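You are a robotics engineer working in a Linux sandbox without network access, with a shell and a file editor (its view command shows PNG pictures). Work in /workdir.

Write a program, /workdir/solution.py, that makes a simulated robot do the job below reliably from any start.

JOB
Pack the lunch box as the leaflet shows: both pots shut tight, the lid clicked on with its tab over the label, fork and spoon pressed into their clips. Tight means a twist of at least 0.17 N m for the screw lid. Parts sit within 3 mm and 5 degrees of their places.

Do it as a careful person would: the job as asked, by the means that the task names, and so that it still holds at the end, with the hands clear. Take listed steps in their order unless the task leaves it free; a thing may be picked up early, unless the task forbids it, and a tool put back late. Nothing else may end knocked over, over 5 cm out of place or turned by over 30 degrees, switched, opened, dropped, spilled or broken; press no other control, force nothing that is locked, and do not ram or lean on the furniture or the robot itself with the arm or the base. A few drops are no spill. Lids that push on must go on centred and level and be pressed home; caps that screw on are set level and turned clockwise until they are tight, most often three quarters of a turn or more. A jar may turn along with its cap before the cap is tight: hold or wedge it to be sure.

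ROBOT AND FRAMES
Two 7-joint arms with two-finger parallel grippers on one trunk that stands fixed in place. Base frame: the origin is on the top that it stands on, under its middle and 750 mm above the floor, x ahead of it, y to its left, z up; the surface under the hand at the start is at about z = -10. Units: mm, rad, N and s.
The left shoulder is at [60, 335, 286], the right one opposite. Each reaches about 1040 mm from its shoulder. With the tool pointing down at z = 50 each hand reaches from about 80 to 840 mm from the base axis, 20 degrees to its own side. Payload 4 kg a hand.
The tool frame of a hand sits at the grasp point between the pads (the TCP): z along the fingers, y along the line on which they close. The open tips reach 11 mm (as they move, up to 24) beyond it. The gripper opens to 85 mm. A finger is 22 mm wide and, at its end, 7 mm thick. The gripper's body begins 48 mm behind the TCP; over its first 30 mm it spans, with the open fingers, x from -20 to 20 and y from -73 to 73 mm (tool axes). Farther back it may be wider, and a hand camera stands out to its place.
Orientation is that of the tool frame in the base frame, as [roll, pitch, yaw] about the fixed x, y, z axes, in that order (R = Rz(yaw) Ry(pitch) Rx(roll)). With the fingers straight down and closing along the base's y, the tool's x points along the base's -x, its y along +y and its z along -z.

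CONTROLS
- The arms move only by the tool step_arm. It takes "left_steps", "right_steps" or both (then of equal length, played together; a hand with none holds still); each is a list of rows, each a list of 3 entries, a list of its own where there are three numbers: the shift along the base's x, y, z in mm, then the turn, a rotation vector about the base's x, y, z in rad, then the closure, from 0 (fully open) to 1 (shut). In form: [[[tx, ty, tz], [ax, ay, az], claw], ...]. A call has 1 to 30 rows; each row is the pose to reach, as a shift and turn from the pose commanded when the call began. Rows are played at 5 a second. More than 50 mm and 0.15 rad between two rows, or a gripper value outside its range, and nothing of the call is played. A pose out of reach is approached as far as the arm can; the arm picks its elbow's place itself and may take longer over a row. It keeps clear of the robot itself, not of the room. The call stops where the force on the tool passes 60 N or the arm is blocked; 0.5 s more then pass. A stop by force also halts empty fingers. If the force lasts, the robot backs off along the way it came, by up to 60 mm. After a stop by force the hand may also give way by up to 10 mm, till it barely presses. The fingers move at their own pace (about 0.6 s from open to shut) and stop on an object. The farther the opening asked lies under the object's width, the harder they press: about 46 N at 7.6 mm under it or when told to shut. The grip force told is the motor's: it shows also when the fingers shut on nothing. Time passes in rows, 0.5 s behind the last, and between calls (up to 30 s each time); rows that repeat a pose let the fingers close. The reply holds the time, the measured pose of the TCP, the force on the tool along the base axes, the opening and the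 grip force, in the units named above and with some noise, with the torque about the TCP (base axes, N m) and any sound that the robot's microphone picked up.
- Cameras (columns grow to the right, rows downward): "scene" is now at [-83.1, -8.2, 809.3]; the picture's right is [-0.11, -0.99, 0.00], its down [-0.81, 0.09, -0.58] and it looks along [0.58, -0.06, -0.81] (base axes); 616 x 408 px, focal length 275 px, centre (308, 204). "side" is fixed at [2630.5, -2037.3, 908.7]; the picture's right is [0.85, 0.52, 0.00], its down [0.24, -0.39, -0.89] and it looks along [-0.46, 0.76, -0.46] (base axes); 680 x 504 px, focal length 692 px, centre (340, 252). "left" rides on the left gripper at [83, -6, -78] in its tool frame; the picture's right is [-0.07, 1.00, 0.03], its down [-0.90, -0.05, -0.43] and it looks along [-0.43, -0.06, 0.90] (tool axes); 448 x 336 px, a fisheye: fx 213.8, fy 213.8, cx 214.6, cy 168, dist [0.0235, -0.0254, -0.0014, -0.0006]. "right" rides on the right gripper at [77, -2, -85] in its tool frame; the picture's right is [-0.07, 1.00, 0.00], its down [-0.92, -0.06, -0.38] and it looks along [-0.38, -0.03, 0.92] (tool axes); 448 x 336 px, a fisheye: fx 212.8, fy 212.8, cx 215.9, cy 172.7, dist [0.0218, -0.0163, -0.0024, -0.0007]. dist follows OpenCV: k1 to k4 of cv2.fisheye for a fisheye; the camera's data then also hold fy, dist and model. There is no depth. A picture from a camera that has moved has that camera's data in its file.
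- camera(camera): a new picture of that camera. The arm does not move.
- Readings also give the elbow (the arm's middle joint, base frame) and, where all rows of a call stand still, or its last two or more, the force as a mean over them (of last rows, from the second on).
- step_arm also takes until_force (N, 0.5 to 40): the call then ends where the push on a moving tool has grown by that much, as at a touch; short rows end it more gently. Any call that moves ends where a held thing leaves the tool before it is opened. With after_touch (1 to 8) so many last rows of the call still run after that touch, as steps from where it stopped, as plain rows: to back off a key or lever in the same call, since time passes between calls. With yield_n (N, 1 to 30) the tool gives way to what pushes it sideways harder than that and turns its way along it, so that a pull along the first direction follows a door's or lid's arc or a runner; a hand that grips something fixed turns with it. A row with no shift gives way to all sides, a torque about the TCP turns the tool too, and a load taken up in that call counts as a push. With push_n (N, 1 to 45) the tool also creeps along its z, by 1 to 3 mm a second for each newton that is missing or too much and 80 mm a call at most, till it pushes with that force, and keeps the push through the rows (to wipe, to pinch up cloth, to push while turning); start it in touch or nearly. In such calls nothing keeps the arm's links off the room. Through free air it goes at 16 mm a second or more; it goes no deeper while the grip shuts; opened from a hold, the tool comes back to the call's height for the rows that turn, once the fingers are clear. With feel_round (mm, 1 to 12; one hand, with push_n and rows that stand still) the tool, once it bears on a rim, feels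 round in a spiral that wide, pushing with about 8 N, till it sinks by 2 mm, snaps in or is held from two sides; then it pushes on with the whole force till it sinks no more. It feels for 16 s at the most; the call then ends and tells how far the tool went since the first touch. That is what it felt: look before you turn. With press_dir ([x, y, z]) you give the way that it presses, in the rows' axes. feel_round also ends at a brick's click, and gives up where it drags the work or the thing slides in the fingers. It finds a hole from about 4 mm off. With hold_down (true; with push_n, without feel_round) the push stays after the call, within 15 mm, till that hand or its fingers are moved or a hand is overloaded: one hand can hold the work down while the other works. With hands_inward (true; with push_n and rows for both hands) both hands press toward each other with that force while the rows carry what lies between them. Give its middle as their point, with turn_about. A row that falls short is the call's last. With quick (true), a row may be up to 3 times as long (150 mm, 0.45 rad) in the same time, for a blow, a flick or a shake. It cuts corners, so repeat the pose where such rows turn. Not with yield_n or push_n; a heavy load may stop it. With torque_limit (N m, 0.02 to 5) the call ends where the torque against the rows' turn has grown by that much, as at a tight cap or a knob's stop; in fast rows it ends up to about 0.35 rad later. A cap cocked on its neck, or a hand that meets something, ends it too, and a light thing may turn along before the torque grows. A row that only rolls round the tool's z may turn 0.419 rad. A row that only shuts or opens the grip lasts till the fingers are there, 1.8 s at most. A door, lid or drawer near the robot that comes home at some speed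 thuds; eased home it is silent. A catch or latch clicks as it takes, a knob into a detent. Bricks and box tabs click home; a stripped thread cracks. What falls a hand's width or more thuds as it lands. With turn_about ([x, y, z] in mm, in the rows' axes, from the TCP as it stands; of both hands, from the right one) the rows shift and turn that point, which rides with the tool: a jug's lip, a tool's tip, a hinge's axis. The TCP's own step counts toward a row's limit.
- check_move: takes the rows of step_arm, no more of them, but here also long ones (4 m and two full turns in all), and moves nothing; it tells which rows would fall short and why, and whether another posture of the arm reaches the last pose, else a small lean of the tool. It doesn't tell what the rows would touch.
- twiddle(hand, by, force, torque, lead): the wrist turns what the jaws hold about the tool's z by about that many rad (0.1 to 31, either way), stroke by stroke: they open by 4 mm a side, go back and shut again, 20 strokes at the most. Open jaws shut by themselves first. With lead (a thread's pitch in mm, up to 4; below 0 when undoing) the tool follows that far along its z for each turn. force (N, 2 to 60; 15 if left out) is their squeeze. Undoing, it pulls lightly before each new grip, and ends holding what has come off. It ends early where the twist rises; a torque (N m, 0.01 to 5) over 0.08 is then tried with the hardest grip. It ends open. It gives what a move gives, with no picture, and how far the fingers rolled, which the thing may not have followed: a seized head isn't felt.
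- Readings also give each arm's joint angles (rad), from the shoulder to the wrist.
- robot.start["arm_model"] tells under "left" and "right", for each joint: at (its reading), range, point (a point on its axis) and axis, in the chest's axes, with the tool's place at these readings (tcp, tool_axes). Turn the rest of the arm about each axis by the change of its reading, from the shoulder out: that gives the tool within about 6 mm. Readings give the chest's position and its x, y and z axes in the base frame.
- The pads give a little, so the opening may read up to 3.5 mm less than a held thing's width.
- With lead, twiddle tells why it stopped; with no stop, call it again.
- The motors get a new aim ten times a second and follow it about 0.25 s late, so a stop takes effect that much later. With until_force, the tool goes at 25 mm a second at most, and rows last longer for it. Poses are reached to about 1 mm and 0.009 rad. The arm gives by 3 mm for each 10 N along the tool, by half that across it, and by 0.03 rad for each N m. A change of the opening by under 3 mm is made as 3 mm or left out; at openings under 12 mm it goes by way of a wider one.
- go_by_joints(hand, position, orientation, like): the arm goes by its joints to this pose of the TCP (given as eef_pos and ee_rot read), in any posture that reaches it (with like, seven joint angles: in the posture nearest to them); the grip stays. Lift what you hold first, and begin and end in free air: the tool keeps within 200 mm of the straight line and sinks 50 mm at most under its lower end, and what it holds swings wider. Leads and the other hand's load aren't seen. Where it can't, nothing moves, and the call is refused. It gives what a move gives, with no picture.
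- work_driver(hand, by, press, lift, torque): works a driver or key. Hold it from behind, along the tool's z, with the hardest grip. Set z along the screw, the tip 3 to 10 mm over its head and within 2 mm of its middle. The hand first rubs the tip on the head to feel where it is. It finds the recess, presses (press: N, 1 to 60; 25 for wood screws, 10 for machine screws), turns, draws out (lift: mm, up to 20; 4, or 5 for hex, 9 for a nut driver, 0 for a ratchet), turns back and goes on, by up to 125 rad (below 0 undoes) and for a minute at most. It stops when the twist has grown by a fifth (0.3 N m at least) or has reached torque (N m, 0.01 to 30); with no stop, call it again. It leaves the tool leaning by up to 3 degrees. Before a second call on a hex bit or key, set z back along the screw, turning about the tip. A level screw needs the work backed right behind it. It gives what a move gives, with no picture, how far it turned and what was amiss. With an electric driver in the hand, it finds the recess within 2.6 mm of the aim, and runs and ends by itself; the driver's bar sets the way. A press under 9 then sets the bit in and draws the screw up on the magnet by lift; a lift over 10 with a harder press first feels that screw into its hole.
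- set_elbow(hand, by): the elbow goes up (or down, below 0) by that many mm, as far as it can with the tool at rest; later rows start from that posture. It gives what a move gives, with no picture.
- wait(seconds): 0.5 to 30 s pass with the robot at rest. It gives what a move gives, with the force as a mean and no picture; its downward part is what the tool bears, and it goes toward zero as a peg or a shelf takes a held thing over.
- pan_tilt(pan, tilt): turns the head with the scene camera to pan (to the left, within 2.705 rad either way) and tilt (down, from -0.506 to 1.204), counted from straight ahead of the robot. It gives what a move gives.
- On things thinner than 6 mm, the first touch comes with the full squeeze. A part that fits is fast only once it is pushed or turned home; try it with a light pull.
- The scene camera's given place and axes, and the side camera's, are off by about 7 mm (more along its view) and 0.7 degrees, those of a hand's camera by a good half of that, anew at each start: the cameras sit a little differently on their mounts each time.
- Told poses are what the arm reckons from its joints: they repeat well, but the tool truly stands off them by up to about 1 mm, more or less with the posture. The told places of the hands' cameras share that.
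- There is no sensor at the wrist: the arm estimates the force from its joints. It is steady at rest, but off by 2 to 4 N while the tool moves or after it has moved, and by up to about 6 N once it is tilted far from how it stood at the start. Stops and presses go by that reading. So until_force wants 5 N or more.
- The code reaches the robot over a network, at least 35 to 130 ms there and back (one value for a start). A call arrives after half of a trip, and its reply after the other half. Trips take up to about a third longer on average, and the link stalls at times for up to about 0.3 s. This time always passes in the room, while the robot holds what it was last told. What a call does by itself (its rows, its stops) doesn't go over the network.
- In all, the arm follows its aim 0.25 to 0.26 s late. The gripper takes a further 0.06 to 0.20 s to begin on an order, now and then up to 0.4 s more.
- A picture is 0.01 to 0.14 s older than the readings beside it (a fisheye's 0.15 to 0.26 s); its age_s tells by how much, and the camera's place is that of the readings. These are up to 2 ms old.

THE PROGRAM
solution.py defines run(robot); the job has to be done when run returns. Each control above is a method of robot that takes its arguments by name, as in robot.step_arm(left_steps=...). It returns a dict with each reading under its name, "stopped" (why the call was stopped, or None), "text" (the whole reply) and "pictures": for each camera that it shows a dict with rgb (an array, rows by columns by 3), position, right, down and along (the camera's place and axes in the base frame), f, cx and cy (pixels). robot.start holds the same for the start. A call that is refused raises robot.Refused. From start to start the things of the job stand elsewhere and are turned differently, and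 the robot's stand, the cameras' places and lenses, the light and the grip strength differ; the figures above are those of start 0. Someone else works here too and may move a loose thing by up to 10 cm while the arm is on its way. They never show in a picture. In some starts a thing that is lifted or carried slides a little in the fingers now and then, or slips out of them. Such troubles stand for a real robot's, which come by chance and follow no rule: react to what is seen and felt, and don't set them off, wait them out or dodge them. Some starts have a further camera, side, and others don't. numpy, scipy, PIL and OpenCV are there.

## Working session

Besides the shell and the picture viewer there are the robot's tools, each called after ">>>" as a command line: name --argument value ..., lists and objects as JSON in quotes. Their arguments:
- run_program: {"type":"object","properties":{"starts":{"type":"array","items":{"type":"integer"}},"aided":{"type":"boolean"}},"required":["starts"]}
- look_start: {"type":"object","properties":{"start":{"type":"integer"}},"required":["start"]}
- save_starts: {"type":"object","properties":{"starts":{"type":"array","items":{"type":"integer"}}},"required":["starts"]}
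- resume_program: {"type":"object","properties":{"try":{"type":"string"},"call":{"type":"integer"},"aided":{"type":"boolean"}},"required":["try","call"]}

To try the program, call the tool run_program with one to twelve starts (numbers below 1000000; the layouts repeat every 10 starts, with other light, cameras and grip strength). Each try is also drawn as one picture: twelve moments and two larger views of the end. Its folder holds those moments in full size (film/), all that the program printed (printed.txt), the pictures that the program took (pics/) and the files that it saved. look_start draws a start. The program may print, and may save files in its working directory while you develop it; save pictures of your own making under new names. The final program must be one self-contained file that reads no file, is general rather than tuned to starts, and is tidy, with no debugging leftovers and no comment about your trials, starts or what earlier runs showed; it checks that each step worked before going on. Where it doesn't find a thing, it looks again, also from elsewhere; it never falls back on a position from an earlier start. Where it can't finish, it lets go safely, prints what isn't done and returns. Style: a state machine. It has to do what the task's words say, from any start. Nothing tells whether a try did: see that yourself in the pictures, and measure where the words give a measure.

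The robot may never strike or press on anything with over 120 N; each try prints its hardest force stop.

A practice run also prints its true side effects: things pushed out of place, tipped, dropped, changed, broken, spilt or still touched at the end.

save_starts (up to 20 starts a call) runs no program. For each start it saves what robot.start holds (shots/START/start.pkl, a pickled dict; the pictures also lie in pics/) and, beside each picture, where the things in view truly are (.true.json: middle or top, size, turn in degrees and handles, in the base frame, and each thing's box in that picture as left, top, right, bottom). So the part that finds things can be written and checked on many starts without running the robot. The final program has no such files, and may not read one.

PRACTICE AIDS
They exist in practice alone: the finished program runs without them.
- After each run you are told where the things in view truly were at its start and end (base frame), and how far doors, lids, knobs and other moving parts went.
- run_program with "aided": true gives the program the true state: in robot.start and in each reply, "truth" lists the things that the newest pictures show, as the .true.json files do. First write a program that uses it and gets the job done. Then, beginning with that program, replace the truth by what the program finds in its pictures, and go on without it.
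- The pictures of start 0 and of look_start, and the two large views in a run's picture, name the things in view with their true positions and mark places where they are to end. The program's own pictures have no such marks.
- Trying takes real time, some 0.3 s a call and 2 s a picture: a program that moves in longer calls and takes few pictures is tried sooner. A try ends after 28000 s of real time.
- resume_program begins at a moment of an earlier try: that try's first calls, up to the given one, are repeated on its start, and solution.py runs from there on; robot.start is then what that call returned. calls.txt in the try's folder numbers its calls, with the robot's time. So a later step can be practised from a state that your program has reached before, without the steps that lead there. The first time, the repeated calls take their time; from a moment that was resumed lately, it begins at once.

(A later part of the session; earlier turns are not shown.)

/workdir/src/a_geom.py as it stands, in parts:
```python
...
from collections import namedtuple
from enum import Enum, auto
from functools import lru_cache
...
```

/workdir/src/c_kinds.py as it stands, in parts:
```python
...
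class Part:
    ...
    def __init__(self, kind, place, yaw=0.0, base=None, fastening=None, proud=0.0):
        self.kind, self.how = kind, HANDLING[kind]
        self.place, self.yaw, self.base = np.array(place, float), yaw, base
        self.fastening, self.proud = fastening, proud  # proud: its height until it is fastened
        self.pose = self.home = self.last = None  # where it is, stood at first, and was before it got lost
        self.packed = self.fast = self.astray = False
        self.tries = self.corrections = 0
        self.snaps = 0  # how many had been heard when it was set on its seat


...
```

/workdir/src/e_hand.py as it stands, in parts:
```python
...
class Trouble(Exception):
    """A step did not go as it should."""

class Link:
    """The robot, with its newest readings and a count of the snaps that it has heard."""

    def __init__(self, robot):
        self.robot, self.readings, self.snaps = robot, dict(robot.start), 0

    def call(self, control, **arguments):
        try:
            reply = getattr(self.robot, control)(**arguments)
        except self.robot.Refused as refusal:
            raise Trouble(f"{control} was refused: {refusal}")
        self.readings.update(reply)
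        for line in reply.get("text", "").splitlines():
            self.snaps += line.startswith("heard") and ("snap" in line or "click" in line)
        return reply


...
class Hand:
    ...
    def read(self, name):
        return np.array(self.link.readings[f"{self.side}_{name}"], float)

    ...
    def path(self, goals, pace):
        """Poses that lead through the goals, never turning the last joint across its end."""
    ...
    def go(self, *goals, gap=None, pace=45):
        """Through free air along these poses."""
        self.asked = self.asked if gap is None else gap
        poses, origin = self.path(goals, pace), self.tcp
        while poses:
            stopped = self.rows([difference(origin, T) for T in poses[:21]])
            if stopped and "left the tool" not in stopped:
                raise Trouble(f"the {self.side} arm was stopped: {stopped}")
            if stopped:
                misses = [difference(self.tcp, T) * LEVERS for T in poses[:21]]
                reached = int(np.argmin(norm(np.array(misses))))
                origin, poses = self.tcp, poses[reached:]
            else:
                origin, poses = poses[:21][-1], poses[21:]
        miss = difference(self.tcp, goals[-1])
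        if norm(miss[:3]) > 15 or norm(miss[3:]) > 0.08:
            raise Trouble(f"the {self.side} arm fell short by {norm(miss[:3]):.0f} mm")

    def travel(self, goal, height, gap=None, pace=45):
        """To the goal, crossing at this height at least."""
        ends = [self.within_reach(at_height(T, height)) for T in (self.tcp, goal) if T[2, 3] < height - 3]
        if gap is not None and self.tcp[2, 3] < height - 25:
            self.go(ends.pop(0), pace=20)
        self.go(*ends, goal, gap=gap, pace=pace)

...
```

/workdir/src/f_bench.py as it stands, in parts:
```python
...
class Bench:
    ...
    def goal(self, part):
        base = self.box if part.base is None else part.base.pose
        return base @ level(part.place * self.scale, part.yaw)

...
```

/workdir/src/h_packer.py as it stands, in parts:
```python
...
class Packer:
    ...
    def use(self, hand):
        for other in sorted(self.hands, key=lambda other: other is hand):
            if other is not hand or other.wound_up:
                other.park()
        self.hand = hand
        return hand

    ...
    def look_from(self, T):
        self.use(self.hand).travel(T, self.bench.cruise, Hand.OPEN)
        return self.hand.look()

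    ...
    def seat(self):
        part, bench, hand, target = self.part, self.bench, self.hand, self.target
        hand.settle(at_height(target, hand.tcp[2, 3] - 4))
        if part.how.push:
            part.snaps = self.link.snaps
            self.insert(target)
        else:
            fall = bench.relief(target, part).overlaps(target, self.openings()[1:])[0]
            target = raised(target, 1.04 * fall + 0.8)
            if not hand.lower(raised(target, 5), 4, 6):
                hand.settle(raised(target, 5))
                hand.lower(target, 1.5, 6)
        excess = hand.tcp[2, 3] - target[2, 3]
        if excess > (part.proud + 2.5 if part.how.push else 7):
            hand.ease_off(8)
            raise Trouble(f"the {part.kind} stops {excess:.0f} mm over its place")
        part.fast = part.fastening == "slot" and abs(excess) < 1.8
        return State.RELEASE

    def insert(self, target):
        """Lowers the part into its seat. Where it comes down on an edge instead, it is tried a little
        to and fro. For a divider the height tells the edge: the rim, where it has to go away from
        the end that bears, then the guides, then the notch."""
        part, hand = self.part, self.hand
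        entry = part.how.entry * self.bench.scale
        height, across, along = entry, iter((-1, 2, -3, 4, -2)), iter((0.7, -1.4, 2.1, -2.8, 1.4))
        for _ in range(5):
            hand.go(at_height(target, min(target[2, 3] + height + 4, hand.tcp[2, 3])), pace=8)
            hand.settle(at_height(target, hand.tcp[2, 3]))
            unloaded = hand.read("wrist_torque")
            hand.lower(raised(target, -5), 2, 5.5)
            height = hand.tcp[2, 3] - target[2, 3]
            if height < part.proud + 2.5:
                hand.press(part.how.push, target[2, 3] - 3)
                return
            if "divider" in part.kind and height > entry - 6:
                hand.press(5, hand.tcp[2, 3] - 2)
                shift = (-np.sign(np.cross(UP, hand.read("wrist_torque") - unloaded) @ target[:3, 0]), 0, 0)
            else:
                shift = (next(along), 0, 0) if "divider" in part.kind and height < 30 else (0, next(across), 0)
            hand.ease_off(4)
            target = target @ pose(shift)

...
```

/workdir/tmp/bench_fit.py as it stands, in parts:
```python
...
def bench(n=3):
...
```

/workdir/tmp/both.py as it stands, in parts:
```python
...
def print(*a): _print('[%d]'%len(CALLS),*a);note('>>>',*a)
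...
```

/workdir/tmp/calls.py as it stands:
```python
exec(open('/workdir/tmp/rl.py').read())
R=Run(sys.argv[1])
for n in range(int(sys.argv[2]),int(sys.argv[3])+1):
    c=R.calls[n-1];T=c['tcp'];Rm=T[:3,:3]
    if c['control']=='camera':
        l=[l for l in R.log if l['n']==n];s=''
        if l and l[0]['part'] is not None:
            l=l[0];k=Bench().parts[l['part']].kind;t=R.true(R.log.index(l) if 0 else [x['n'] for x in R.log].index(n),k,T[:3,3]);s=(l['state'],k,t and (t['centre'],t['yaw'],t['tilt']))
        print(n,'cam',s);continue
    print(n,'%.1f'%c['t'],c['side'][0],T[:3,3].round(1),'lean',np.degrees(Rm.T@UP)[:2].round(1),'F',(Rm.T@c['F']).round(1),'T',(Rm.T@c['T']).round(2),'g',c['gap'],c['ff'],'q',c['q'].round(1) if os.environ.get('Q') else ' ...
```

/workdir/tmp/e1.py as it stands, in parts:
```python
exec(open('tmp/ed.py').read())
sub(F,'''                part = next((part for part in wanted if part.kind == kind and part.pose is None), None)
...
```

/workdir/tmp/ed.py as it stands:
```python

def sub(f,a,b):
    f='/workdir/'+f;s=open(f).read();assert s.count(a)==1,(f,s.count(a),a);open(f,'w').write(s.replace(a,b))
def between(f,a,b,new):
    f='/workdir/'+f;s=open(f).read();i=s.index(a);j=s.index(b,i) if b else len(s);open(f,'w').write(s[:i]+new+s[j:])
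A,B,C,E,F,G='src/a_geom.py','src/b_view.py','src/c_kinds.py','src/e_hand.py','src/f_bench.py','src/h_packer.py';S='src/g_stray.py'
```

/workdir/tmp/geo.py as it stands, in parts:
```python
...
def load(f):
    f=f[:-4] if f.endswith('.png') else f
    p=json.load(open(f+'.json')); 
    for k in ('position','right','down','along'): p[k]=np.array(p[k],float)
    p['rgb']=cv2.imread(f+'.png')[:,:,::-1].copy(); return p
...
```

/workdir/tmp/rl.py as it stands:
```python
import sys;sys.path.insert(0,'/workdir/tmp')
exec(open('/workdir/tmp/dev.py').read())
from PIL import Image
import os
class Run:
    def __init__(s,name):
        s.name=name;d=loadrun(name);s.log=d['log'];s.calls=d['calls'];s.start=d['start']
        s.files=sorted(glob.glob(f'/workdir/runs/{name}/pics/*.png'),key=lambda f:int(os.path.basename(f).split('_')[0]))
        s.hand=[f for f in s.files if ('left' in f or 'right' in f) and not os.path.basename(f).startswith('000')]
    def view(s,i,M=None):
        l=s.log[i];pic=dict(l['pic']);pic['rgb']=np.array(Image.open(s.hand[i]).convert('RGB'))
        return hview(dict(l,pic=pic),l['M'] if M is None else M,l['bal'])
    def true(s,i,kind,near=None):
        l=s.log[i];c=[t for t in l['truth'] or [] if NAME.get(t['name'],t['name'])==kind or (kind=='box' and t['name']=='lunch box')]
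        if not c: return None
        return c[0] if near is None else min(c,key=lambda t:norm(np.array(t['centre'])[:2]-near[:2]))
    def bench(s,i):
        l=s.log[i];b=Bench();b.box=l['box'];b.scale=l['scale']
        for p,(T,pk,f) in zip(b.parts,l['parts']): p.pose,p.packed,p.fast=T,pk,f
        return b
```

View /workdir/runs/035_start71/film.png

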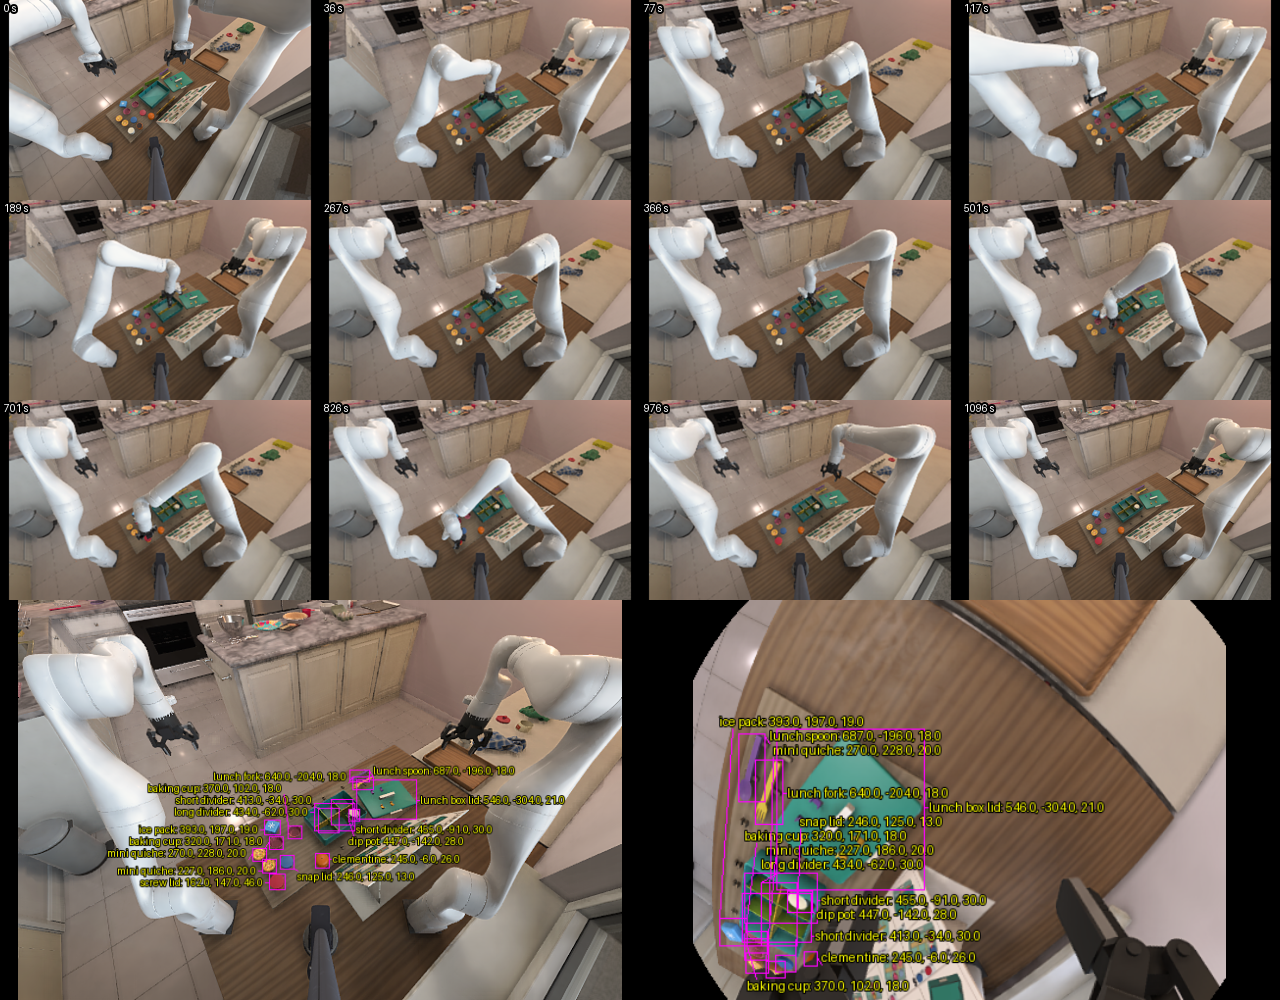

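```bash
cd /workdir && head -8 runs/035_start71/trace.txt | cut -c1-260; python tmp/calls.py 035_start71 262 322; for r in runs/03[05]_* runs/02[26]_*; do echo $r $(grep -A12 "== LOCATE screw lid" $r/trace.txt | grep "met at\|seat ->" | awk '{print $3,$4,$5,$7,$8,$9,$10}' | tr '\n' ' '); done
```

```text
   4   17.1 find_box left 
  21   51.3    touch left 9.86
  40   88.4    touch right 9.76
  41   89.8 calibrate m 94 97 94 97 [431.71 -63.97   5.94] 1.014945904462018 [(array([1.7 , 1.08, 1.92, 0.26, 0.01, 0.22]), array([0.98, 0.97, 1.06])), (array([-1.47, -6.92,  7.31, -0.19,  0.4 , -0.31]), array([0.92, 1.01, 1.08]))]
  44   93.8 find_label right 
  62  129.3 take_stock []
  62  129.3 == LOCATE long divider
  66  151.0 locate left m 81 1 81  gap 84.8 0.0 w 0.1
262 cam ('locate', 'screw lid', None)
263 431.4 r [291.9  51.7  66.1] lean [0.2 0. ] F [ 0.2 -0.3 -0.5] T [-0.02  0.04 -0.13] g 62.8 0.0 q  n 5  
264 432.2 r [291.8  50.7  65.9] lean [0.2 0. ] F [ 0.2 -0.9 -0.6] T [-0.08  0.01 -0.17] g 62.8 0.1 q  n 1  
265 433.0 r [290.9  51.9  66.1] lean [0.2 0. ] F [ 1.2 -0.1 -1.7] T [ 0.04 -0.18 -0.13] g 62.8 0.1 q  n 1  
266 433.8 r [291.6  51.2  66.6] lean [-0.3  0.1] F [ 0.9  0.4 -1.1] T [ 0.07 -0.21 -0.12] g 62.8 0.1 q  n 1  
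267 436.2 r [291.4  51.1  30.3] lean [ 0.1 -0. ] F [ 0.4  0.5 -2.2] T [ 0.    0.07 -0.07] g 62.8 0.0 q  n 9 6  
268 cam ('grasp', 'screw lid', None)
269 437.5 r [291.3  51.   31.9] lean [ 0.1 -0. ] F [ 0.  -0.  -1.5] T [ 0.    0.13 -0.23] g 62.8 0.0 q  n 1  
270 438.4 r [291.5  51.1  31. ] lean [ 0.1 -0. ] F [ 0.6 -0.3 -2.1] T [-0.07 -0.07 -0.1 ] g 62.8 0.0 q  n 1  
271 440.5 r [291.5  51.2  31.1] lean [ 0.1 -0. ] F [ 0.4 -1.  -1.9] T [-0.07 -0.07 -0.1 ] g 48.8 43.0 q  n 3  
272 cam ('grasp', 'screw lid', None)
273 442.9 r [291.3  51.4  92.5] lean [ 0.1 -0.1] F [-0.1 -1.3 -0.5] T [-0.23 -0.    0.09] g 48.8 43.3 q  n 6  
274 445.7 r [ 500.7 -137.2   92.9] lean [-0.2 -0.1] F [ 1.5 -1.4 -0.7] T [-0.06 -0.33  0.07] g 48.8 42.1 q  n 11  
275 cam ('carry', 'screw lid', None)
276 447.5 r [505.6 -96.8  92.6] lean [ 0.2 -0.2] F [-1.5  0.3 -1. ] T [-0.18  0.19 -0.09] g 48.8 42.7 q  n 3  
277 cam ('carry', 'screw lid', None)
278 451.3 r [505.7 -97.3  92.9] lean [0.3 0.1] F [-1.6 -0.4 -0.2] T [-0.02  0.24 -0.17] g 48.8 42.5 q  n 13  
279 452.1 r [506.3 -98.4  89.4] lean [-0.2  0.1] F [-2.  -1.1 -1.3] T [-0.21  0.27 -0.04] g 48.8 42.5 q  n 1  
280 452.9 r [504.9 -97.2  87.9] lean [0.3 0.1] F [-0.7  0.1 -0.9] T [ 0.17 -0.1  -0.06] g 48.8 42.7 q  n 1  
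281 453.7 r [506.2 -97.6  89.5] lean [ 0.2 -0.5] F [-0.7 -1.  -0.4] T [-0.16  0.03 -0.19] g 48.8 41.7 q  n 1  
282 455.1 r [505.2 -96.9  74.4] lean [-0.2  0.1] F [ 0.3  0.6 -2.1] T [-0.02 -0.08 -0.12] g 48.8 42.5 q  n 4  
283 455.9 r [506.  -97.   74.6] lean [0.3 0.1] F [-1.1 -0.8 -2.2] T [-0.21  0.07 -0.11] g 48.8 42.2 q  n 1  
284 456.6 r [506.1 -98.   74.7] lean [ 0.3 -0. ] F [-1.1 -1.2 -2. ] T [-0.23  0.08 -0.12] g 48.8 42.4 q  n 1  
285 457.4 r [505.2 -96.9  74.5] lean [-0.2  0.1] F [ 0.3 -0.2 -0.3] T [-0.03 -0.21 -0.15] g 48.8 42.1 q  n 1  
286 459.0 r [505.3 -97.   70.6] lean [0.1 0. ] F [-0.5 -0.1 -1.5] T [ 0.12  0.12 -0.11] g 48.8 42.6 q  n 9 5.5 row 5 (right hand): the force on the tool changed 
287 460.3 r [505.4 -96.9  70.6] lean [0.1 0. ] F [-1.  -0.1 -1.5] T [ 0.08  0.18 -0.06] g 48.8 42.4 q  n 8 5.5 row 3 (right hand): the force on the tool changed 
288 461.3 r [505.2 -97.   73.7] lean [0.1 0. ] F [-0.2  0.4 -0.3] T [0.18 0.07 0.11] g 48.8 42.6 q  n 2  
289 462.3 r [506.2 -97.1  75. ] lean [0.1 0. ] F [-0.1  0.7  0.7] T [0.25 0.11 0.18] g 48.8 42.6 q  n 2  
290 463.1 r [505.9 -96.   74.4] lean [0.1 0. ] F [-0.7  0.8  0.8] T [0.23 0.12 0.16] g 48.8 42.3 q  n 1  
291 463.9 r [505.9 -96.1  74.5] lean [0.1 0. ] F [-0.7  0.8  0.8] T [0.24 0.11 0.14] g 48.8 42.3 q  n 1  
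292 464.7 r [506.  -96.   75.3] lean [0.1 0. ] F [-0.9  1.8  1. ] T [0.4  0.12 0.12] g 48.8 42.4 q  n 1  
293 466.3 r [505.7 -96.9  70.7] lean [0.1 0. ] F [ 0.   0.1 -1.8] T [ 0.13 -0.01 -0.2 ] g 48.8 42.1 q  n 10 5.5 row 5 (right hand): the force on the tool changed 
294 467.6 r [505.5 -96.9  70.7] lean [0.1 0. ] F [-0.5  0.3 -1.7] T [ 0.12  0.1  -0.2 ] g 48.8 41.8 q  n 8 5.5 row 3 (right hand): the force on the tool changed 
295 468.6 r [504.9 -97.2  73.8] lean [ 0.1 -0.1] F [ 0.3 -1.5  0.7] T [-0.21 -0.11  0.02] g 48.8 42.3 q  n 2  
296 469.6 r [505.3 -98.4  74.4] lean [ 0.1 -0.1] F [ 0.5 -0.8 -1. ] T [-0.24 -0.08  0.04] g 48.8 42.5 q  n 2  
297 470.9 r [506.3 -98.   70.7] lean [ 0.1 -0.1] F [-1.1 -0.4 -2.4] T [-0.14  0.2  -0.12] g 48.8 42.3 q  n 9 5.5 row 4 (right hand): the force on the tool changed 
298 472.2 r [506.2 -98.   70.7] lean [0.1 0. ] F [-0.9 -0.1 -1.6] T [-0.13  0.18 -0.03] g 48.8 41.7 q  n 8 5.5 row 4 (right hand): the force on the tool changed 
299 473.2 r [506.4 -98.2  74.9] lean [ 0.1 -0.1] F [-1.1  0.8  2.2] T [0.21 0.02 0.03] g 48.8 41.7 q  n 2  
300 474.2 r [505.7 -95.5  74.1] lean [ 0.1 -0.1] F [-0.1 -0.4 -1.1] T [ 0.01  0.03 -0.05] g 48.8 42.0 q  n 2  
301 475.6 r [506.  -95.3  70.5] lean [0.1 0. ] F [-0.1 -0.1 -1.9] T [-0.02  0.21 -0.23] g 48.8 42.3 q  n 9 5.5 row 4 (right hand): the force on the tool changed 
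302 476.9 r [505.9 -95.4  70.5] lean [0.1 0. ] F [-0.2  0.7 -1.4] T [ 0.1   0.1  -0.23] g 48.8 42.3 q  n 7 5.5 row 3 (right hand): the force on the tool changed 
303 477.9 r [505.7 -95.6  74.9] lean [ 0.1 -0.1] F [-0.5 -0.7  1.1] T [-0.07 -0.07 -0.02] g 48.8 42.2 q  n 2  
304 478.9 r [505.9 -98.9  74.1] lean [ 0.1 -0.1] F [-0.5 -0.9  0.4] T [-0.17 -0.14 -0.03] g 48.8 42.0 q  n 2  
305 479.7 r [ 504.8 -100.    74.4] lean [ 0.1 -0.1] F [-1.4 -1.5  0.3] T [-0.17  0.09 -0.11] g 48.8 42.3 q  n 1  
306 480.5 r [506.  -99.   73.8] lean [ 0.1 -0.1] F [-0.8 -0.2  0.2] T [ 0.03  0.16 -0.07] g 48.8 41.5 q  n 1  
307 481.3 r [505.  -99.6  74.2] lean [ 0.1 -0.1] F [-0.4 -0.6 -0.5] T [-0.03  0.   -0.03] g 48.8 41.7 q  n 1  
308 482.8 r [505.4 -99.2  70.6] lean [0.1 0. ] F [-0.7 -1.3 -2.4] T [-0.14  0.1  -0.11] g 48.8 42.5 q  n 9 5.5 row 5 (right hand): the force on the tool changed 
309 484.1 r [505.5 -99.2  70.6] lean [0.1 0. ] F [-0.8 -1.5 -1.9] T [-0.22  0.21 -0.04] g 48.8 41.7 q  n 8 5.5 row 3 (right hand): the force on the tool changed 
310 485.1 r [505.1 -99.5  73.8] lean [ 0.1 -0.1] F [-0.1 -1.7  1.2] T [-0.29  0.14  0.05] g 48.8 42.4 q  n 2  
311 486.3 r [505.  -99.3  82.4] lean [ 0.1 -0.1] F [-0.8 -0.5  0.4] T [-0.09  0.01  0.01] g 48.8 42.7 q  n 3  
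312 491.1 r [291.6  51.3 110.6] lean [0.4 0.2] F [ 0.  -0.5 -1. ] T [-0.06 -0.07  0.11] g 48.8 42.8 q  n 21  
313 492.7 r [293.4  54.8  57.8] lean [0.7 0.7] F [ -1.1  -1.9 -29.8] T [-0.08 -0.09 -0.17] g 48.5 43.5 q  n 4  
314 496.1 r [291.   52.2  42. ] lean [0.2 0. ] F [ -1.   -2.3 -27.8] T [-0.11  0.04 -0.23] g 48.5 42.1 q  n 14  
315 496.9 r [291.   52.2  42. ] lean [0.2 0. ] F [ -0.   -2.5 -26.3] T [-0.08 -0.01 -0.18] g 48.5 39.3 q  n 1  
316 497.7 r [291.   52.2  41.9] lean [ 0.2 -0.1] F [  1.8  -3.9 -24. ] T [-0.07 -0.01 -0.16] g 48.5 39.7 q  n 1  
317 498.5 r [291.1  52.   42. ] lean [ 0.3 -0.1] F [  4.   -4.1 -21.4] T [-0.17 -0.05 -0.18] g 48.5 39.2 q  n 1  
318 499.7 r [291.   51.9  42. ] lean [ 0.3 -0. ] F [-0.6 -1.5 -1.2] T [-0.28  0.12 -0.18] g 48.5 39.1 q  n 6 6 row 3 (right hand): the force on the tool changed 
319 501.1 r [291.   51.9  42. ] lean [ 0.3 -0. ] F [-0.2 -1.3 -0.1] T [-0.27  0.13 -0.17] g 54.0 0.0 q  n 3  
320 502.9 r [291.2  52.1  66.9] lean [0.3 0. ] F [ 0.2 -0.5  0.3] T [-0.04  0.11 -0.02] g 54.0 0.0 q  n 6  
321 504.5 r [291.   52.2 118.3] lean [ 0.3 -0.1] F [ 0.8 -0.6  1. ] T [-0.24 -0.08  0.1 ] g 54.0 0.0 q  n 5  
322 507.5 r [ 581.2 -265.1  265.2] lean [0.3 0.1] F [ 0.7  0.1 -1.2] T [ 0.09 -0.01 -0.14] g 84.8 0.0 q  n 12  
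runs/030_start58 met at 6.8 -0.] seat -> RELEASE [-0.37 -0.27 6.82] push
runs/030_start59 met at 5.4 0.] seat -> RELEASE [ 0.14 -0.59 5.34]
runs/030_start60 met at 5.0 0.] seat -> RELEASE [ 0.32 -0.35 4.92]
runs/030_start61 met at 7.3 0.] seat -> RELEASE [-0.43 -0.54 7.32] push
runs/035_start70 met at 5.2 0.] seat -> RELEASE [-0.29 -0.34 5.22] push
runs/035_start71 met at 9.1 0.] met at 9.2 -1.] met at 9.2 1.] met at 9.0 -2.] met at 9.1 2.]
runs/035_start72 met at 6.9 0. -0.] seat -> RELEASE [-0.18 -0.02 6.94] push
runs/035_start73 met at 7.7 -0.] seat -> RELEASE [0.01 0.4 7.66] push
runs/035_start74 met at 7.4 -0.] seat -> RELEASE [-0.36 0.32 7.01] push
runs/035_start75 met at 6.9 -0.] seat -> RELEASE [-0.1 -0.42 6.94] push
runs/035_start76 met at 6.0 0.] seat -> RELEASE [ 0.32 -0.12 5.89]
runs/035_start77 met at 6.8 -0.] seat -> RELEASE [-0.7 -0.46 5.85] push
runs/022_start21 met at 7.2 -0.] seat -> RELEASE [-0.07 -0.03 7.22] push
runs/022_start22 met at 7.3 0.] seat -> RELEASE [-0.41 0.19 7.16] push
runs/022_start23 met at 7.7 0. -0.] seat -> RELEASE [ 0.37 -0.33 7.6
runs/022_start24 met at 6.6 0. -0.] seat -> RELEASE [-0.43 -0.02 6.55] push
runs/022_start25 met at 7.0 -0.] seat -> RELEASE [-0.02 0.22 6.93] push
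runs/022_start26 met at 5.9 -0.] seat -> RELEASE [-0.15 0.22 5.89] push
runs/022_start27 met at 5.9 -0.] seat -> RELEASE [-0.28 0.13 5.85] push
runs/022_start28 met at 6.8 0.] seat -> RELEASE [-0.34 -0.01 6.75] push
runs/026_start40 met at 5.1 0.] seat -> RELEASE [-0.36 0.09 4.97] push
runs/026_start42
runs/026_start44 met at 7.1 0.] seat -> RELEASE [ 0.11 -0.02 7.
runs/026_start45 met at 7.3 0.] seat -> RELEASE [ 0.34 -0.19 7.25]
```

```bash
cd /workdir && cat tmp/show.py | head -30; Q=1 python tmp/calls.py 035_start71 310 322 | cut -c1-190; python tmp/calls.py 035_start71 343 380 | cut -c1-150
```

```text
exec(open('/workdir/tmp/rl.py').read())
ims=[]
for a in sys.argv[1:]:
    name,ns=a.split(':');R=Run(name)
    for n in ns.split(','):
        i=max(j for j,l in enumerate(R.log) if l['n']<=int(n));ims.append(draw(R.view(i),[],full=True,size=448))
mont(ims,3)
310 485.1 r [505.1 -99.5  73.8] lean [ 0.1 -0.1] F [-0.1 -1.7  1.2] T [-0.29  0.14  0.05] g 48.8 42.4 q [ 0.6  0.7  0.1  1.6 -0.1  0.8 -0.5] n 2  
311 486.3 r [505.  -99.3  82.4] lean [ 0.1 -0.1] F [-0.8 -0.5  0.4] T [-0.09  0.01  0.01] g 48.8 42.7 q [ 0.6  0.7  0.1  1.6 -0.1  0.8 -0.5] n 3  
312 491.1 r [291.6  51.3 110.6] lean [0.4 0.2] F [ 0.  -0.5 -1. ] T [-0.06 -0.07  0.11] g 48.8 42.8 q [ 0.8  0.6 -0.3  1.8  0.2  0.8  0.2] n 21  
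313 492.7 r [293.4  54.8  57.8] lean [0.7 0.7] F [ -1.1  -1.9 -29.8] T [-0.08 -0.09 -0.17] g 48.5 43.5 q [ 0.9  0.7 -0.2  1.8  0.3  0.6  0.1] n 4  
314 496.1 r [291.   52.2  42. ] lean [0.2 0. ] F [ -1.   -2.3 -27.8] T [-0.11  0.04 -0.23] g 48.5 42.1 q [ 0.9  0.7 -0.2  1.8  0.3  0.6  0.1] n 14  
315 496.9 r [291.   52.2  42. ] lean [0.2 0. ] F [ -0.   -2.5 -26.3] T [-0.08 -0.01 -0.18] g 48.5 39.3 q [ 0.9  0.7 -0.2  1.8  0.3  0.6  0.1] n 1  
316 497.7 r [291.   52.2  41.9] lean [ 0.2 -0.1] F [  1.8  -3.9 -24. ] T [-0.07 -0.01 -0.16] g 48.5 39.7 q [ 0.9  0.7 -0.2  1.8  0.3  0.6  0.1] n 1  
317 498.5 r [291.1  52.   42. ] lean [ 0.3 -0.1] F [  4.   -4.1 -21.4] T [-0.17 -0.05 -0.18] g 48.5 39.2 q [ 0.9  0.7 -0.2  1.8  0.3  0.6  0.1] n 1  
318 499.7 r [291.   51.9  42. ] lean [ 0.3 -0. ] F [-0.6 -1.5 -1.2] T [-0.28  0.12 -0.18] g 48.5 39.1 q [ 0.9  0.7 -0.2  1.8  0.3  0.6  0.1] n 6 6 row 3 (right hand): the force on the tool c
319 501.1 r [291.   51.9  42. ] lean [ 0.3 -0. ] F [-0.2 -1.3 -0.1] T [-0.27  0.13 -0.17] g 54.0 0.0 q [ 0.9  0.7 -0.2  1.8  0.3  0.6  0.1] n 3  
320 502.9 r [291.2  52.1  66.9] lean [0.3 0. ] F [ 0.2 -0.5  0.3] T [-0.04  0.11 -0.02] g 54.0 0.0 q [ 0.8  0.7 -0.3  1.8  0.3  0.7  0.2] n 6  
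321 504.5 r [291.   52.2 118.3] lean [ 0.3 -0.1] F [ 0.8 -0.6  1. ] T [-0.24 -0.08  0.1 ] g 54.0 0.0 q [ 0.8  0.6 -0.3  1.8  0.2  0.8  0.2] n 5  
322 507.5 r [ 581.2 -265.1  265.2] lean [0.3 0.1] F [ 0.7  0.1 -1.2] T [ 0.09 -0.01 -0.14] g 84.8 0.0 q [-0.2  0.6 -0.6  1.2  0.3  1.4  2.1] n 12  
343 cam ('take_stock', 'screw lid', None)
344 567.8 l [560.4 500.7 285.8] lean [ 0.2 -0.2] F [-0.8  1.1  0.6] T [0.02 0.17 0.16] g 85.2 0.1 q  n 12  
345 572.6 l [336.4 130.  158.1] lean [-0.   0.2] F [ 0.3 -0.3 -0.2] T [-0.19  0.16  0.32] g 85.2 0.1 q  n 21  
346 574.2 l [288.5  50.5 130.4] lean [-0.2  0.4] F [-1.4 -0.7  1.2] T [0.15 0.3  0.09] g 85.2 0.1 q  n 5  
347 cam ('search', 'screw lid', None)
348 577.7 l [289.2  50.5 131.6] lean [-0.  -0.4] F [ 1.3 -0.2 -0.6] T [ 0.07 -0.09  0.27] g 85.2 0.0 q  n 12  
349 cam ('search', 'screw lid', None)
350 581.4 l [289.5  50.9 130.8] lean [-0.1  0.2] F [-0.4  2.   1. ] T [ 0.17 -0.02  0.29] g 85.2 0.1 q  n 13  
351 cam ('search', 'screw lid', None)
352 584.9 l [288.3  51.  130.7] lean [0.1 0.1] F [-0.4 -1.7  0.6] T [-0.25  0.07  0.33] g 85.2 0.0 q  n 12  
353 cam ('search', 'screw lid', None)
354 586.9 l [408.3  32.9 130.9] lean [ 0.3 -0.3] F [ 0.6 -1.3  0.2] T [-0.23 -0.34  0.25] g 85.2 0.1 q  n 4  
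355 cam ('search', 'screw lid', None)
356 590.9 l [278.1 -69.1 151.3] lean [-0.   0.4] F [ 0.4 -0.5 -0.3] T [-0.17 -0.25  0.3 ] g 85.2 0.1 q  n 15  
357 cam ('search', 'screw lid', None)
358 594.8 l [170.6  64.5 174.8] lean [-0.2 -0.3] F [-0.2 -0.8  0. ] T [-0.    0.12  0.21] g 85.2 0.0 q  n 14  
359 cam ('search', 'screw lid', None)
360 597.5 l [293.3 170.6 130.7] lean [-0.   0.1] F [1.3 0.1 0.5] T [ 0.16 -0.04  0.12] g 85.2 0.1 q  n 8  
361 cam ('search', 'screw lid', None)
362 606.6 l [290.9  50.5 132. ] lean [ 0.8 -0.3] F [-0.1  0.6  0.3] T [ 0.11 -0.    0.13] g 63.2 0.1 q  n 21  
363 607.6 l [291.1  51.6 111.2] lean [ 0.7 -0.3] F [ 0.3  2.  -1.7] T [0.25 0.05 0.14] g 63.2 0.2 q  n 2  
364 608.8 l [290.3  50.6  91.3] lean [ 1.4 -0.1] F [-0.  -1.2 -1.6] T [-0.31  0.07 -0.08] g 63.2 0.2 q  n 3  
365 609.6 l [290.3  50.5  91.6] lean [ 0.7 -0.3] F [-0.4 -1.  -1.8] T [-0.17  0.07  0.15] g 63.2 0.1 q  n 1  
366 610.4 l [291.2  50.8  91. ] lean [ 1.1 -0.5] F [-0.4 -0.4 -0.2] T [-0.21  0.16  0.05] g 63.2 0.0 q  n 1  
367 613.0 l [290.4  51.   61.5] lean [ 1.3 -0.1] F [ 0.  -0.4 -0.1] T [-0.02  0.19  0.17] g 63.2 0.0 q  n 10 6  
368 615.1 l [290.5  51.   61.6] lean [ 1.3 -0.1] F [ 0.1 -0.3 -0.4] T [-0.02  0.19  0.16] g 48.5 34.1 q  n 3  
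369 617.1 l [290.8  50.8 101.4] lean [ 1.3 -0.1] F [0.4 0.3 0.9] T [-0.14  0.02  0.27] g 48.5 35.0 q  n 7  
370 619.7 l [290.4  51.1 228.2] lean [ 1.3 -0.1] F [ 0.7  0.7 -0.2] T [-0.15 -0.14  0.22] g 48.5 34.8 q  n 10  
371 623.2 l [183.9  84.5  55.5] lean [0.3 0.5] F [ -2.7  -2.5 -25.5] T [-0.09  0.2  -0.01] g 48.5 33.6 q  n 13  
372 624.0 l [183.7  84.6  46.9] lean [0.6 0.1] F [ -0.2  -0.9 -25.2] T [0.38 0.2  0.1 ] g 48.0 33.1 q  n 1  
373 624.8 l [183.7  84.5  46.9] lean [0.4 0.2] F [ -0.2  -1.  -25.7] T [0.44 0.29 0.02] g 48.0 32.7 q  n 1  
374 627.7 l [182.4  84.8  29.3] lean [0.1 0.1] F [-1.4 -1.1 -5. ] T [-0.13  0.18  0.11] g 49.2 33.5 q  n 12 6 row 11 (left hand): the force on the too
375 628.9 l [182.4  84.5  29.3] lean [0.2 0.2] F [-0.9 -0.3 -3.4] T [-0.1   0.11  0.19] g 49.2 33.7 q  n 3 6 row 3 (left hand): the force on the tool 
376 630.2 l [182.3  83.5  29. ] lean [0.1 0.2] F [-0.2 -0.5 -0.9] T [-0.07 -0.03  0.08] g 54.0 0.1 q  n 3  
377 632.0 l [182.5  83.8  53.9] lean [0.2 0.2] F [-0.4  1.4  0.7] T [0.06 0.24 0.32] g 54.0 0.1 q  n 6  
378 633.8 l [182.4  83.9 118.1] lean [0.2 0.3] F [0.1 0.1 0.3] T [-0.07  0.1   0.28] g 54.0 0.0 q  n 6  
379 638.2 l [559.5 500.3 284.9] lean [-0.4 -0.3] F [ 0.4  1.8 -0.5] T [ 0.06 -0.16  0.18] g 54.0 0.0 q  n 17  
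380 642.6 r [182.7  84.7 130.7] lean [ 0.1 -0.1] F [ 0.7 -0.9  0. ] T [ 0.04 -0.19 -0.11] g 84.8 0.1 q  n 18  
```

```bash
cd /workdir && cat tmp/calls.py; cat > tmp/y1.py <<'EOF'
import pickle,glob,re,numpy as np,os
rows=[]
for d in sorted(glob.glob('runs/0[123]*')):
    if not os.path.exists(d+'/trace.txt'): continue
    tr=open(d+'/trace.txt').read().split('\n')
    try: L=pickle.load(open(d+'/log.pkl','rb'))
    except Exception: continue
    on=False
    for l in tr:
        if '==' in l: on='LOCATE screw lid' in l
        m=re.match(r'\s*(\d+)\s+\S+\s+met at (\S+)',l)
        if on and m:
            n=int(m[1]);h=float(m[2])
            nx=[e for e in L['log'] if e['n']>n and e.get('truth')]
            for e in nx[:2]:
                t={x['name']:x for x in e['truth']}
                if 'screw lid' in t and 'raisin pot' in t:
                    rows.append((h,(t['screw lid']['yaw']-t['raisin pot']['yaw'])%360,t['screw lid']['centre'][2]-t['raisin pot']['centre'][2],t['screw lid'].get('tilt'),e['scale'],d));break
for r in sorted(rows): print('%.1f %4.0f %.1f %s %.3f %s'%r)
EOF
python tmp/y1.py
```

```text
exec(open('/workdir/tmp/rl.py').read())
R=Run(sys.argv[1])
for n in range(int(sys.argv[2]),int(sys.argv[3])+1):
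    c=R.calls[n-1];T=c['tcp'];Rm=T[:3,:3]
    if c['control']=='camera':
        l=[l for l in R.log if l['n']==n];s=''
        if l and l[0]['part'] is not None:
            l=l[0];k=Bench().parts[l['part']].kind;t=R.true(R.log.index(l) if 0 else [x['n'] for x in R.log].index(n),k,T[:3,3]);s=(l['state'],k,t and (t['centre'],t['yaw'],t['tilt']))
        print(n,'cam',s);continue
    print(n,'%.1f'%c['t'],c['side'][0],T[:3,3].round(1),'lean',np.degrees(Rm.T@UP)[:2].round(1),'F',(Rm.T@c['F']).round(1),'T',(Rm.T@c['T']).round(2),'g',c['gap'],c['ff'],'q',c['q'].round(1) if os.environ.get('Q') else '','n',c['n'],*c['opts'].values(),(c['stopped'] or '')[11:60],' '.join(e for e in c['extra'] if 'heard' in e))
4.7   70 20.0 0 1.001 runs/019_start0
5.0  146 20.0 0 0.999 runs/030_start60
5.1   40 20.0 0 1.001 runs/026_start40
5.4   50 21.0 0 1.002 runs/030_start59
5.8  320 21.0 0 1.000 runs/019_start9
5.9  176 21.0 0 1.035 runs/022_start27
5.9  215 21.0 0 0.997 runs/022_start26
6.0  179 21.0 0 1.038 runs/019_start7
6.2  147 21.0 0 1.036 runs/034_start67
6.6  108 22.0 0 1.018 runs/022_start24
6.7  138 23.0 0 1.054 runs/025_start43
6.8   28 22.0 0 1.026 runs/030_start58
6.8  298 22.0 0 1.028 runs/022_start28
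6.9   13 22.0 0 1.028 runs/019_start8
6.9   33 22.0 0 1.027 runs/034_start68
6.9   34 22.0 0 1.019 runs/019_start4
6.9  208 22.0 0 1.016 runs/025_start41
7.0   93 22.0 0 1.023 runs/033_start65
7.0  214 23.0 0 1.053 runs/031_start63
7.0  273 22.0 0 1.022 runs/022_start25
7.1  201 21.0 0 1.012 runs/019_start2
7.1  289 22.0 0 1.017 runs/026_start44
7.2  110 22.0 0 1.022 runs/032_start65
7.2  191 22.0 0 1.016 runs/022_start21
7.2  199 22.0 0 1.018 runs/033_start64
7.3  109 22.0 0 1.022 runs/026_start45
7.3  207 22.0 0 1.016 runs/030_start61
7.3  307 21.0 0 1.011 runs/022_start22
7.7  318 23.0 0 1.053 runs/022_start23
```

```bash
cd /workdir && cat > tmp/e2.py <<'EOF'
exec(open('tmp/ed.py').read())
sub(C,'''        self.pose = self.home''','''        self.play = 7 if fastening == "screw" else 2.5  # and how much higher it may seem when it has entered
        self.pose = self.home''')
sub(G,"if excess > (part.proud + 2.5 if part.how.push else 7):","if excess > (part.proud + part.play if part.how.push else 7):")
sub(G,"if height < part.proud + 2.5:","if height < part.proud + part.play:")
sub(E,'''class Link:''','''class OutOfReach(Trouble):
    """An arm fell short of its goal."""


class Link:''')
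sub(E,'''raise Trouble(f"the {self.side} arm fell short''','''raise OutOfReach(f"the {self.side} arm fell short''')
sub(G,'''        self.use(self.hand).travel(T, self.bench.cruise, Hand.OPEN)
''','''        with suppress(OutOfReach):
            self.use(self.hand).travel(T, self.bench.cruise, Hand.OPEN)
''')
sub(A,"from enum import","from contextlib import suppress\nfrom enum import")
EOF
python tmp/e2.py; grep -B4 -A6 ">>> GRASP" runs/035_start7[05]/trace.txt | cut -d- -f2- | cut -c1-170;  grep -B16 -A22 ">>> SEAT" runs/035_start75/trace.txt | cut -c1-170; python tmp/calls.py 035_start70 178 187; python tmp/calls.py 035_start75 248 257
```

```text
 168  292.4 seat -> RELEASE d [ 0.06 -0.35  0.1 ] push 10.6 w -0.4 yaw -90
 177  306.9 check right m 93 80 sho[-0.  -3.8]0.3 sho[ 0.4 -2.7]0.3 
 177  306.9 == LOCATE raisin pot
 181  312.7 locate right m 79 79  gap 85.2 0.1 w -0.4
runs/035_start70/trace.txt: 186  319.9 >>> GRASP: the fingers met something on their way down to the raisin pot
 186  319.9 recover right 
 205  355.8 take_stock [('raisin pot', '')]
 205  355.8 == LOCATE raisin pot
 211  380.7 locate right m 73  gap 85.2 0.1 w -0.1
 224  394.2 grasp right m 83  gap 43.9 39.7 w -0.1
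 227  400.0    in hand 0.77 [-0.6  0.3  0.2  0.   0.4  0. ] 0.99 [ 0.1 -0.5 -0.4  0.   0.2 -0. ]  gap 43.9
-
 237  410.6 seat -> RELEASE d [-0.75  0.41  0.62] push -1.5 w 0.2 yaw -135
 246  425.0 check left m 93 90 90 sho[ 0.  -2.4]0.1 sho[-0.   3.1]-0.2 dip[0.4 0.3] 
 246  425.0 == LOCATE screw lid
 251  435.4 locate left m 95 93  gap 85.2 0.1 w -1.5
runs/035_start75/trace.txt: 256  444.0 >>> GRASP: the fingers met something on their way down to the screw lid
 256  444.0 recover left 
 274  478.2 take_stock [('screw lid', '')]
 274  478.2 == LOCATE screw lid
 279  497.5 locate right m 100  gap 84.9 0.1 w -0.1
 287  507.1 grasp right m 100  gap 48.7 38.2 w -0.1
 290  512.9    in hand 0.94 [ 0.5  0.1 -0.6  0.   0.2  0. ] 0.99 [ 0.6  0.5 -0.6  0.  -1.3 -0. ]  gap 48.7
 862 1374.3 check right m 93 sho[ 0.  -2.4]0.1 sho[-0.   3.1]-0.2 bak[-1.4  0.1] qui[1.3 0.1] box[ 0.  -0.1]-0.1 
 862 1374.3 == PRESS box lid
 871 1391.8    !  heard: snap
 871 1391.8    excess 0.56 push 15.1 [-0.12  0.85  0.17]
 872 1393.5 press left m 93 94
 877 1402.0 check left m 93 sho[ 0.  -2.4]0.1 sho[-0.   3.1]-0.2 bak[-1.4  0.1] qui[1.3 0.1] box[ 0.  -0.1]-0.1 
 877 1402.0 == LOCATE fork
 882 1411.3 locate right m 96 10 96  gap 84.9 0.0 w -1.4
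 893 1423.5 grasp right m 94  gap 11.5 49.4 w -1.4
 897 1431.8    in hand 0.96 [ 0.4  0.2 -0.1  0.  -0.2  0.4] 0.86 [ 1.  -0.3  1.2  0.  -0.8  0.6]  gap 11.5
 898 1433.7 carry right m 95 85 93 94
 907 1443.5    met at 5.2 [ 0. -0.]
 913 1450.0    met at 5.6 [ 0. -1.]
 920 1458.1    met at 5.1 [0. 1.]
 927 1466.8    met at 5.2 [ 0. -2.]
 934 1475.4    met at 4.1 [0. 2.]
 936 1477.8 >>> SEAT: the fork stops 7 mm over its place
 945 1496.3 recover right 
 963 1529.8 take_stock [('fork', '')]
 963 1529.8 == LOCATE fork
 969 1546.0 locate right m 92 10  gap 85.2 0.1 w -1.4
 980 1558.5 grasp right m 94  gap 11.5 49.1 w -1.5
 984 1567.0    in hand 0.95 [ 0.2  0.6 -0.7  0.   0.3  0.2] 0.85 [ 1.  -0.4  0.6  0.  -0.6  0.5]  gap 11.5
 985 1568.8 carry right m 95 85 94 93
 991 1576.3    met at 3.8 [-0.  0.]
 993 1578.0 seat -> RELEASE d [ 0.09 -0.02  2.08] push 6.6 w 1.1 yaw 0
1002 1591.7 check right m 89 83 sho[ 0.  -2.4]0.1 sho[-0.   3.1]-0.2 bak[-1.4  0.1] qui[1.3 0.1] box[ 0.  -0.1]-0.1 for[-0.4 -0.4]0.2 
1002 1591.7 == PRESS fork
1011 1607.7    !  heard: snap
1011 1607.7    excess -0.06 push 23.8 [ 0.08  0.28 -0.12]
1012 1609.8 press right m 76 85 80 83
1017 1619.4 check right m 89 84 sho[ 0.  -2.4]0.1 sho[-0.   3.1]-0.2 bak[-1.4  0.1] qui[1.3 0.1] box[ 0.  -0.1]-0.1 for[-0.1 -0. ]0.1 
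1017 1619.4 == LOCATE spoon
1022 1628.2 locate right m 96 5 97  gap 85.2 0.1 w 1.7
1033 1640.8 grasp right m 99  gap 11.5 48.8 w 1.7
1036 1646.5    in hand 0.99 [-0.5  0.1 -0.9  0.   0.8  0.4] 0.91 [-0.5  0.5  0.3  0.   0.5  0.5]  gap 11.5
1037 1648.4 carry right m 99 90 80 79
1045 1657.5    met at 1.7 [ 0. -0.]
1047 1659.4 seat -> RELEASE d [-0.15  0.24  0.84] push 7.7 w 1.0 yaw 0
178 311.1 r [447.  157.2 112.6] lean [-0.3  0.1] F [-0.8  1.  -0.3] T [-0.01  0.3   0.  ] g 85.2 0.0 q  n 9  
179 cam ('locate', 'raisin pot', None)
180 312.7 r [421.7 194.8 113.1] lean [ 0.1 -0.1] F [-0.5 -0.3  0.2] T [-0.17  0.15 -0.01] g 85.2 0.1 q  n 3  
181 cam ('locate', 'raisin pot', None)
182 314.9 r [422.2 192.8  67.3] lean [ 0.  -0.1] F [-0.4  0.1 -0.1] T [ 0.03 -0.06 -0.21] g 58.3 0.0 q  n 5  
183 315.6 r [422.2 193.6  67.7] lean [ 0.1 -0.1] F [-0.3 -0.3 -0.5] T [-0.04  0.01 -0.11] g 58.3 0.0 q  n 1  
184 317.3 r [422.6 193.8  55.3] lean [ 0.1 -0. ] F [-0.2 -1.7 -2.1] T [-0.26 -0.12 -0.06] g 58.3 0.2 q  n 8 6 row 6 (right hand): the force on the tool changed 
185 318.8 r [422.4 193.8  55.3] lean [0.2 0.1] F [-0.2 -1.1 -1.2] T [-0.22 -0.09 -0.05] g 58.3 0.0 q  n 10 6 row 4 (right hand): the force on the tool changed 
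186 319.9 r [421.7 193.4  67.2] lean [-0.2 -0.2] F [-0.7  0.4  0.9] T [-0.07  0.15  0.04] g 58.3 0.1 q  n 3  
187 321.3 r [421.8 193.4 114.1] lean [-0.1 -0.2] F [ 0.3 -0.5  0.4] T [-0.17 -0.05  0.02] g 58.3 0.1 q  n 4  
248 433.6 l [443.2 146.5 116.9] lean [ 0.  -0.3] F [0.1 0.4 0.5] T [ 0.09  0.01 -0.27] g 85.2 0.0 q  n 6  
249 cam ('locate', 'screw lid', None)
250 435.4 l [402.6 164.3 116.8] lean [0.2 0.1] F [-1.7 -1.2  0.5] T [-0.27  0.14 -0.14] g 85.2 0.1 q  n 3  
251 cam ('locate', 'screw lid', None)
252 437.7 l [401.6 163.9  65.4] lean [-0.2  0.4] F [-1.4  0.4 -0.2] T [ 0.04  0.42 -0.33] g 63.2 0.1 q  n 5  
253 438.6 l [401.7 164.   65.4] lean [ 0.  -0.2] F [ 0.3  0.3 -1. ] T [-0.13  0.18 -0.26] g 63.2 0.1 q  n 1  
254 441.2 l [401.9 164.   34.7] lean [-0.  -0.1] F [-0.9 -0.7 -1.8] T [-0.13  0.29 -0.13] g 63.2 0.2 q  n 9 6 row 9 (left hand): the force on the tool changed  
255 442.5 l [402.1 164.   34.7] lean [-0.  -0.1] F [-0.8 -0.  -1.2] T [-0.12  0.22 -0.09] g 63.5 0.5 q  n 3 6 row 3 (left hand): the force on the tool changed  
256 444.0 l [401.3 164.2  64.5] lean [0.2 0.2] F [-1.  -1.2  0.9] T [-0.36  0.33 -0.07] g 63.2 0.1 q  n 4  
257 445.4 l [402.  164.1 116.9] lean [0.2 0.2] F [-1.5  0.9  1.1] T [-0.03  0.26 -0.07] g 63.2 0.0 q  n 4  
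```

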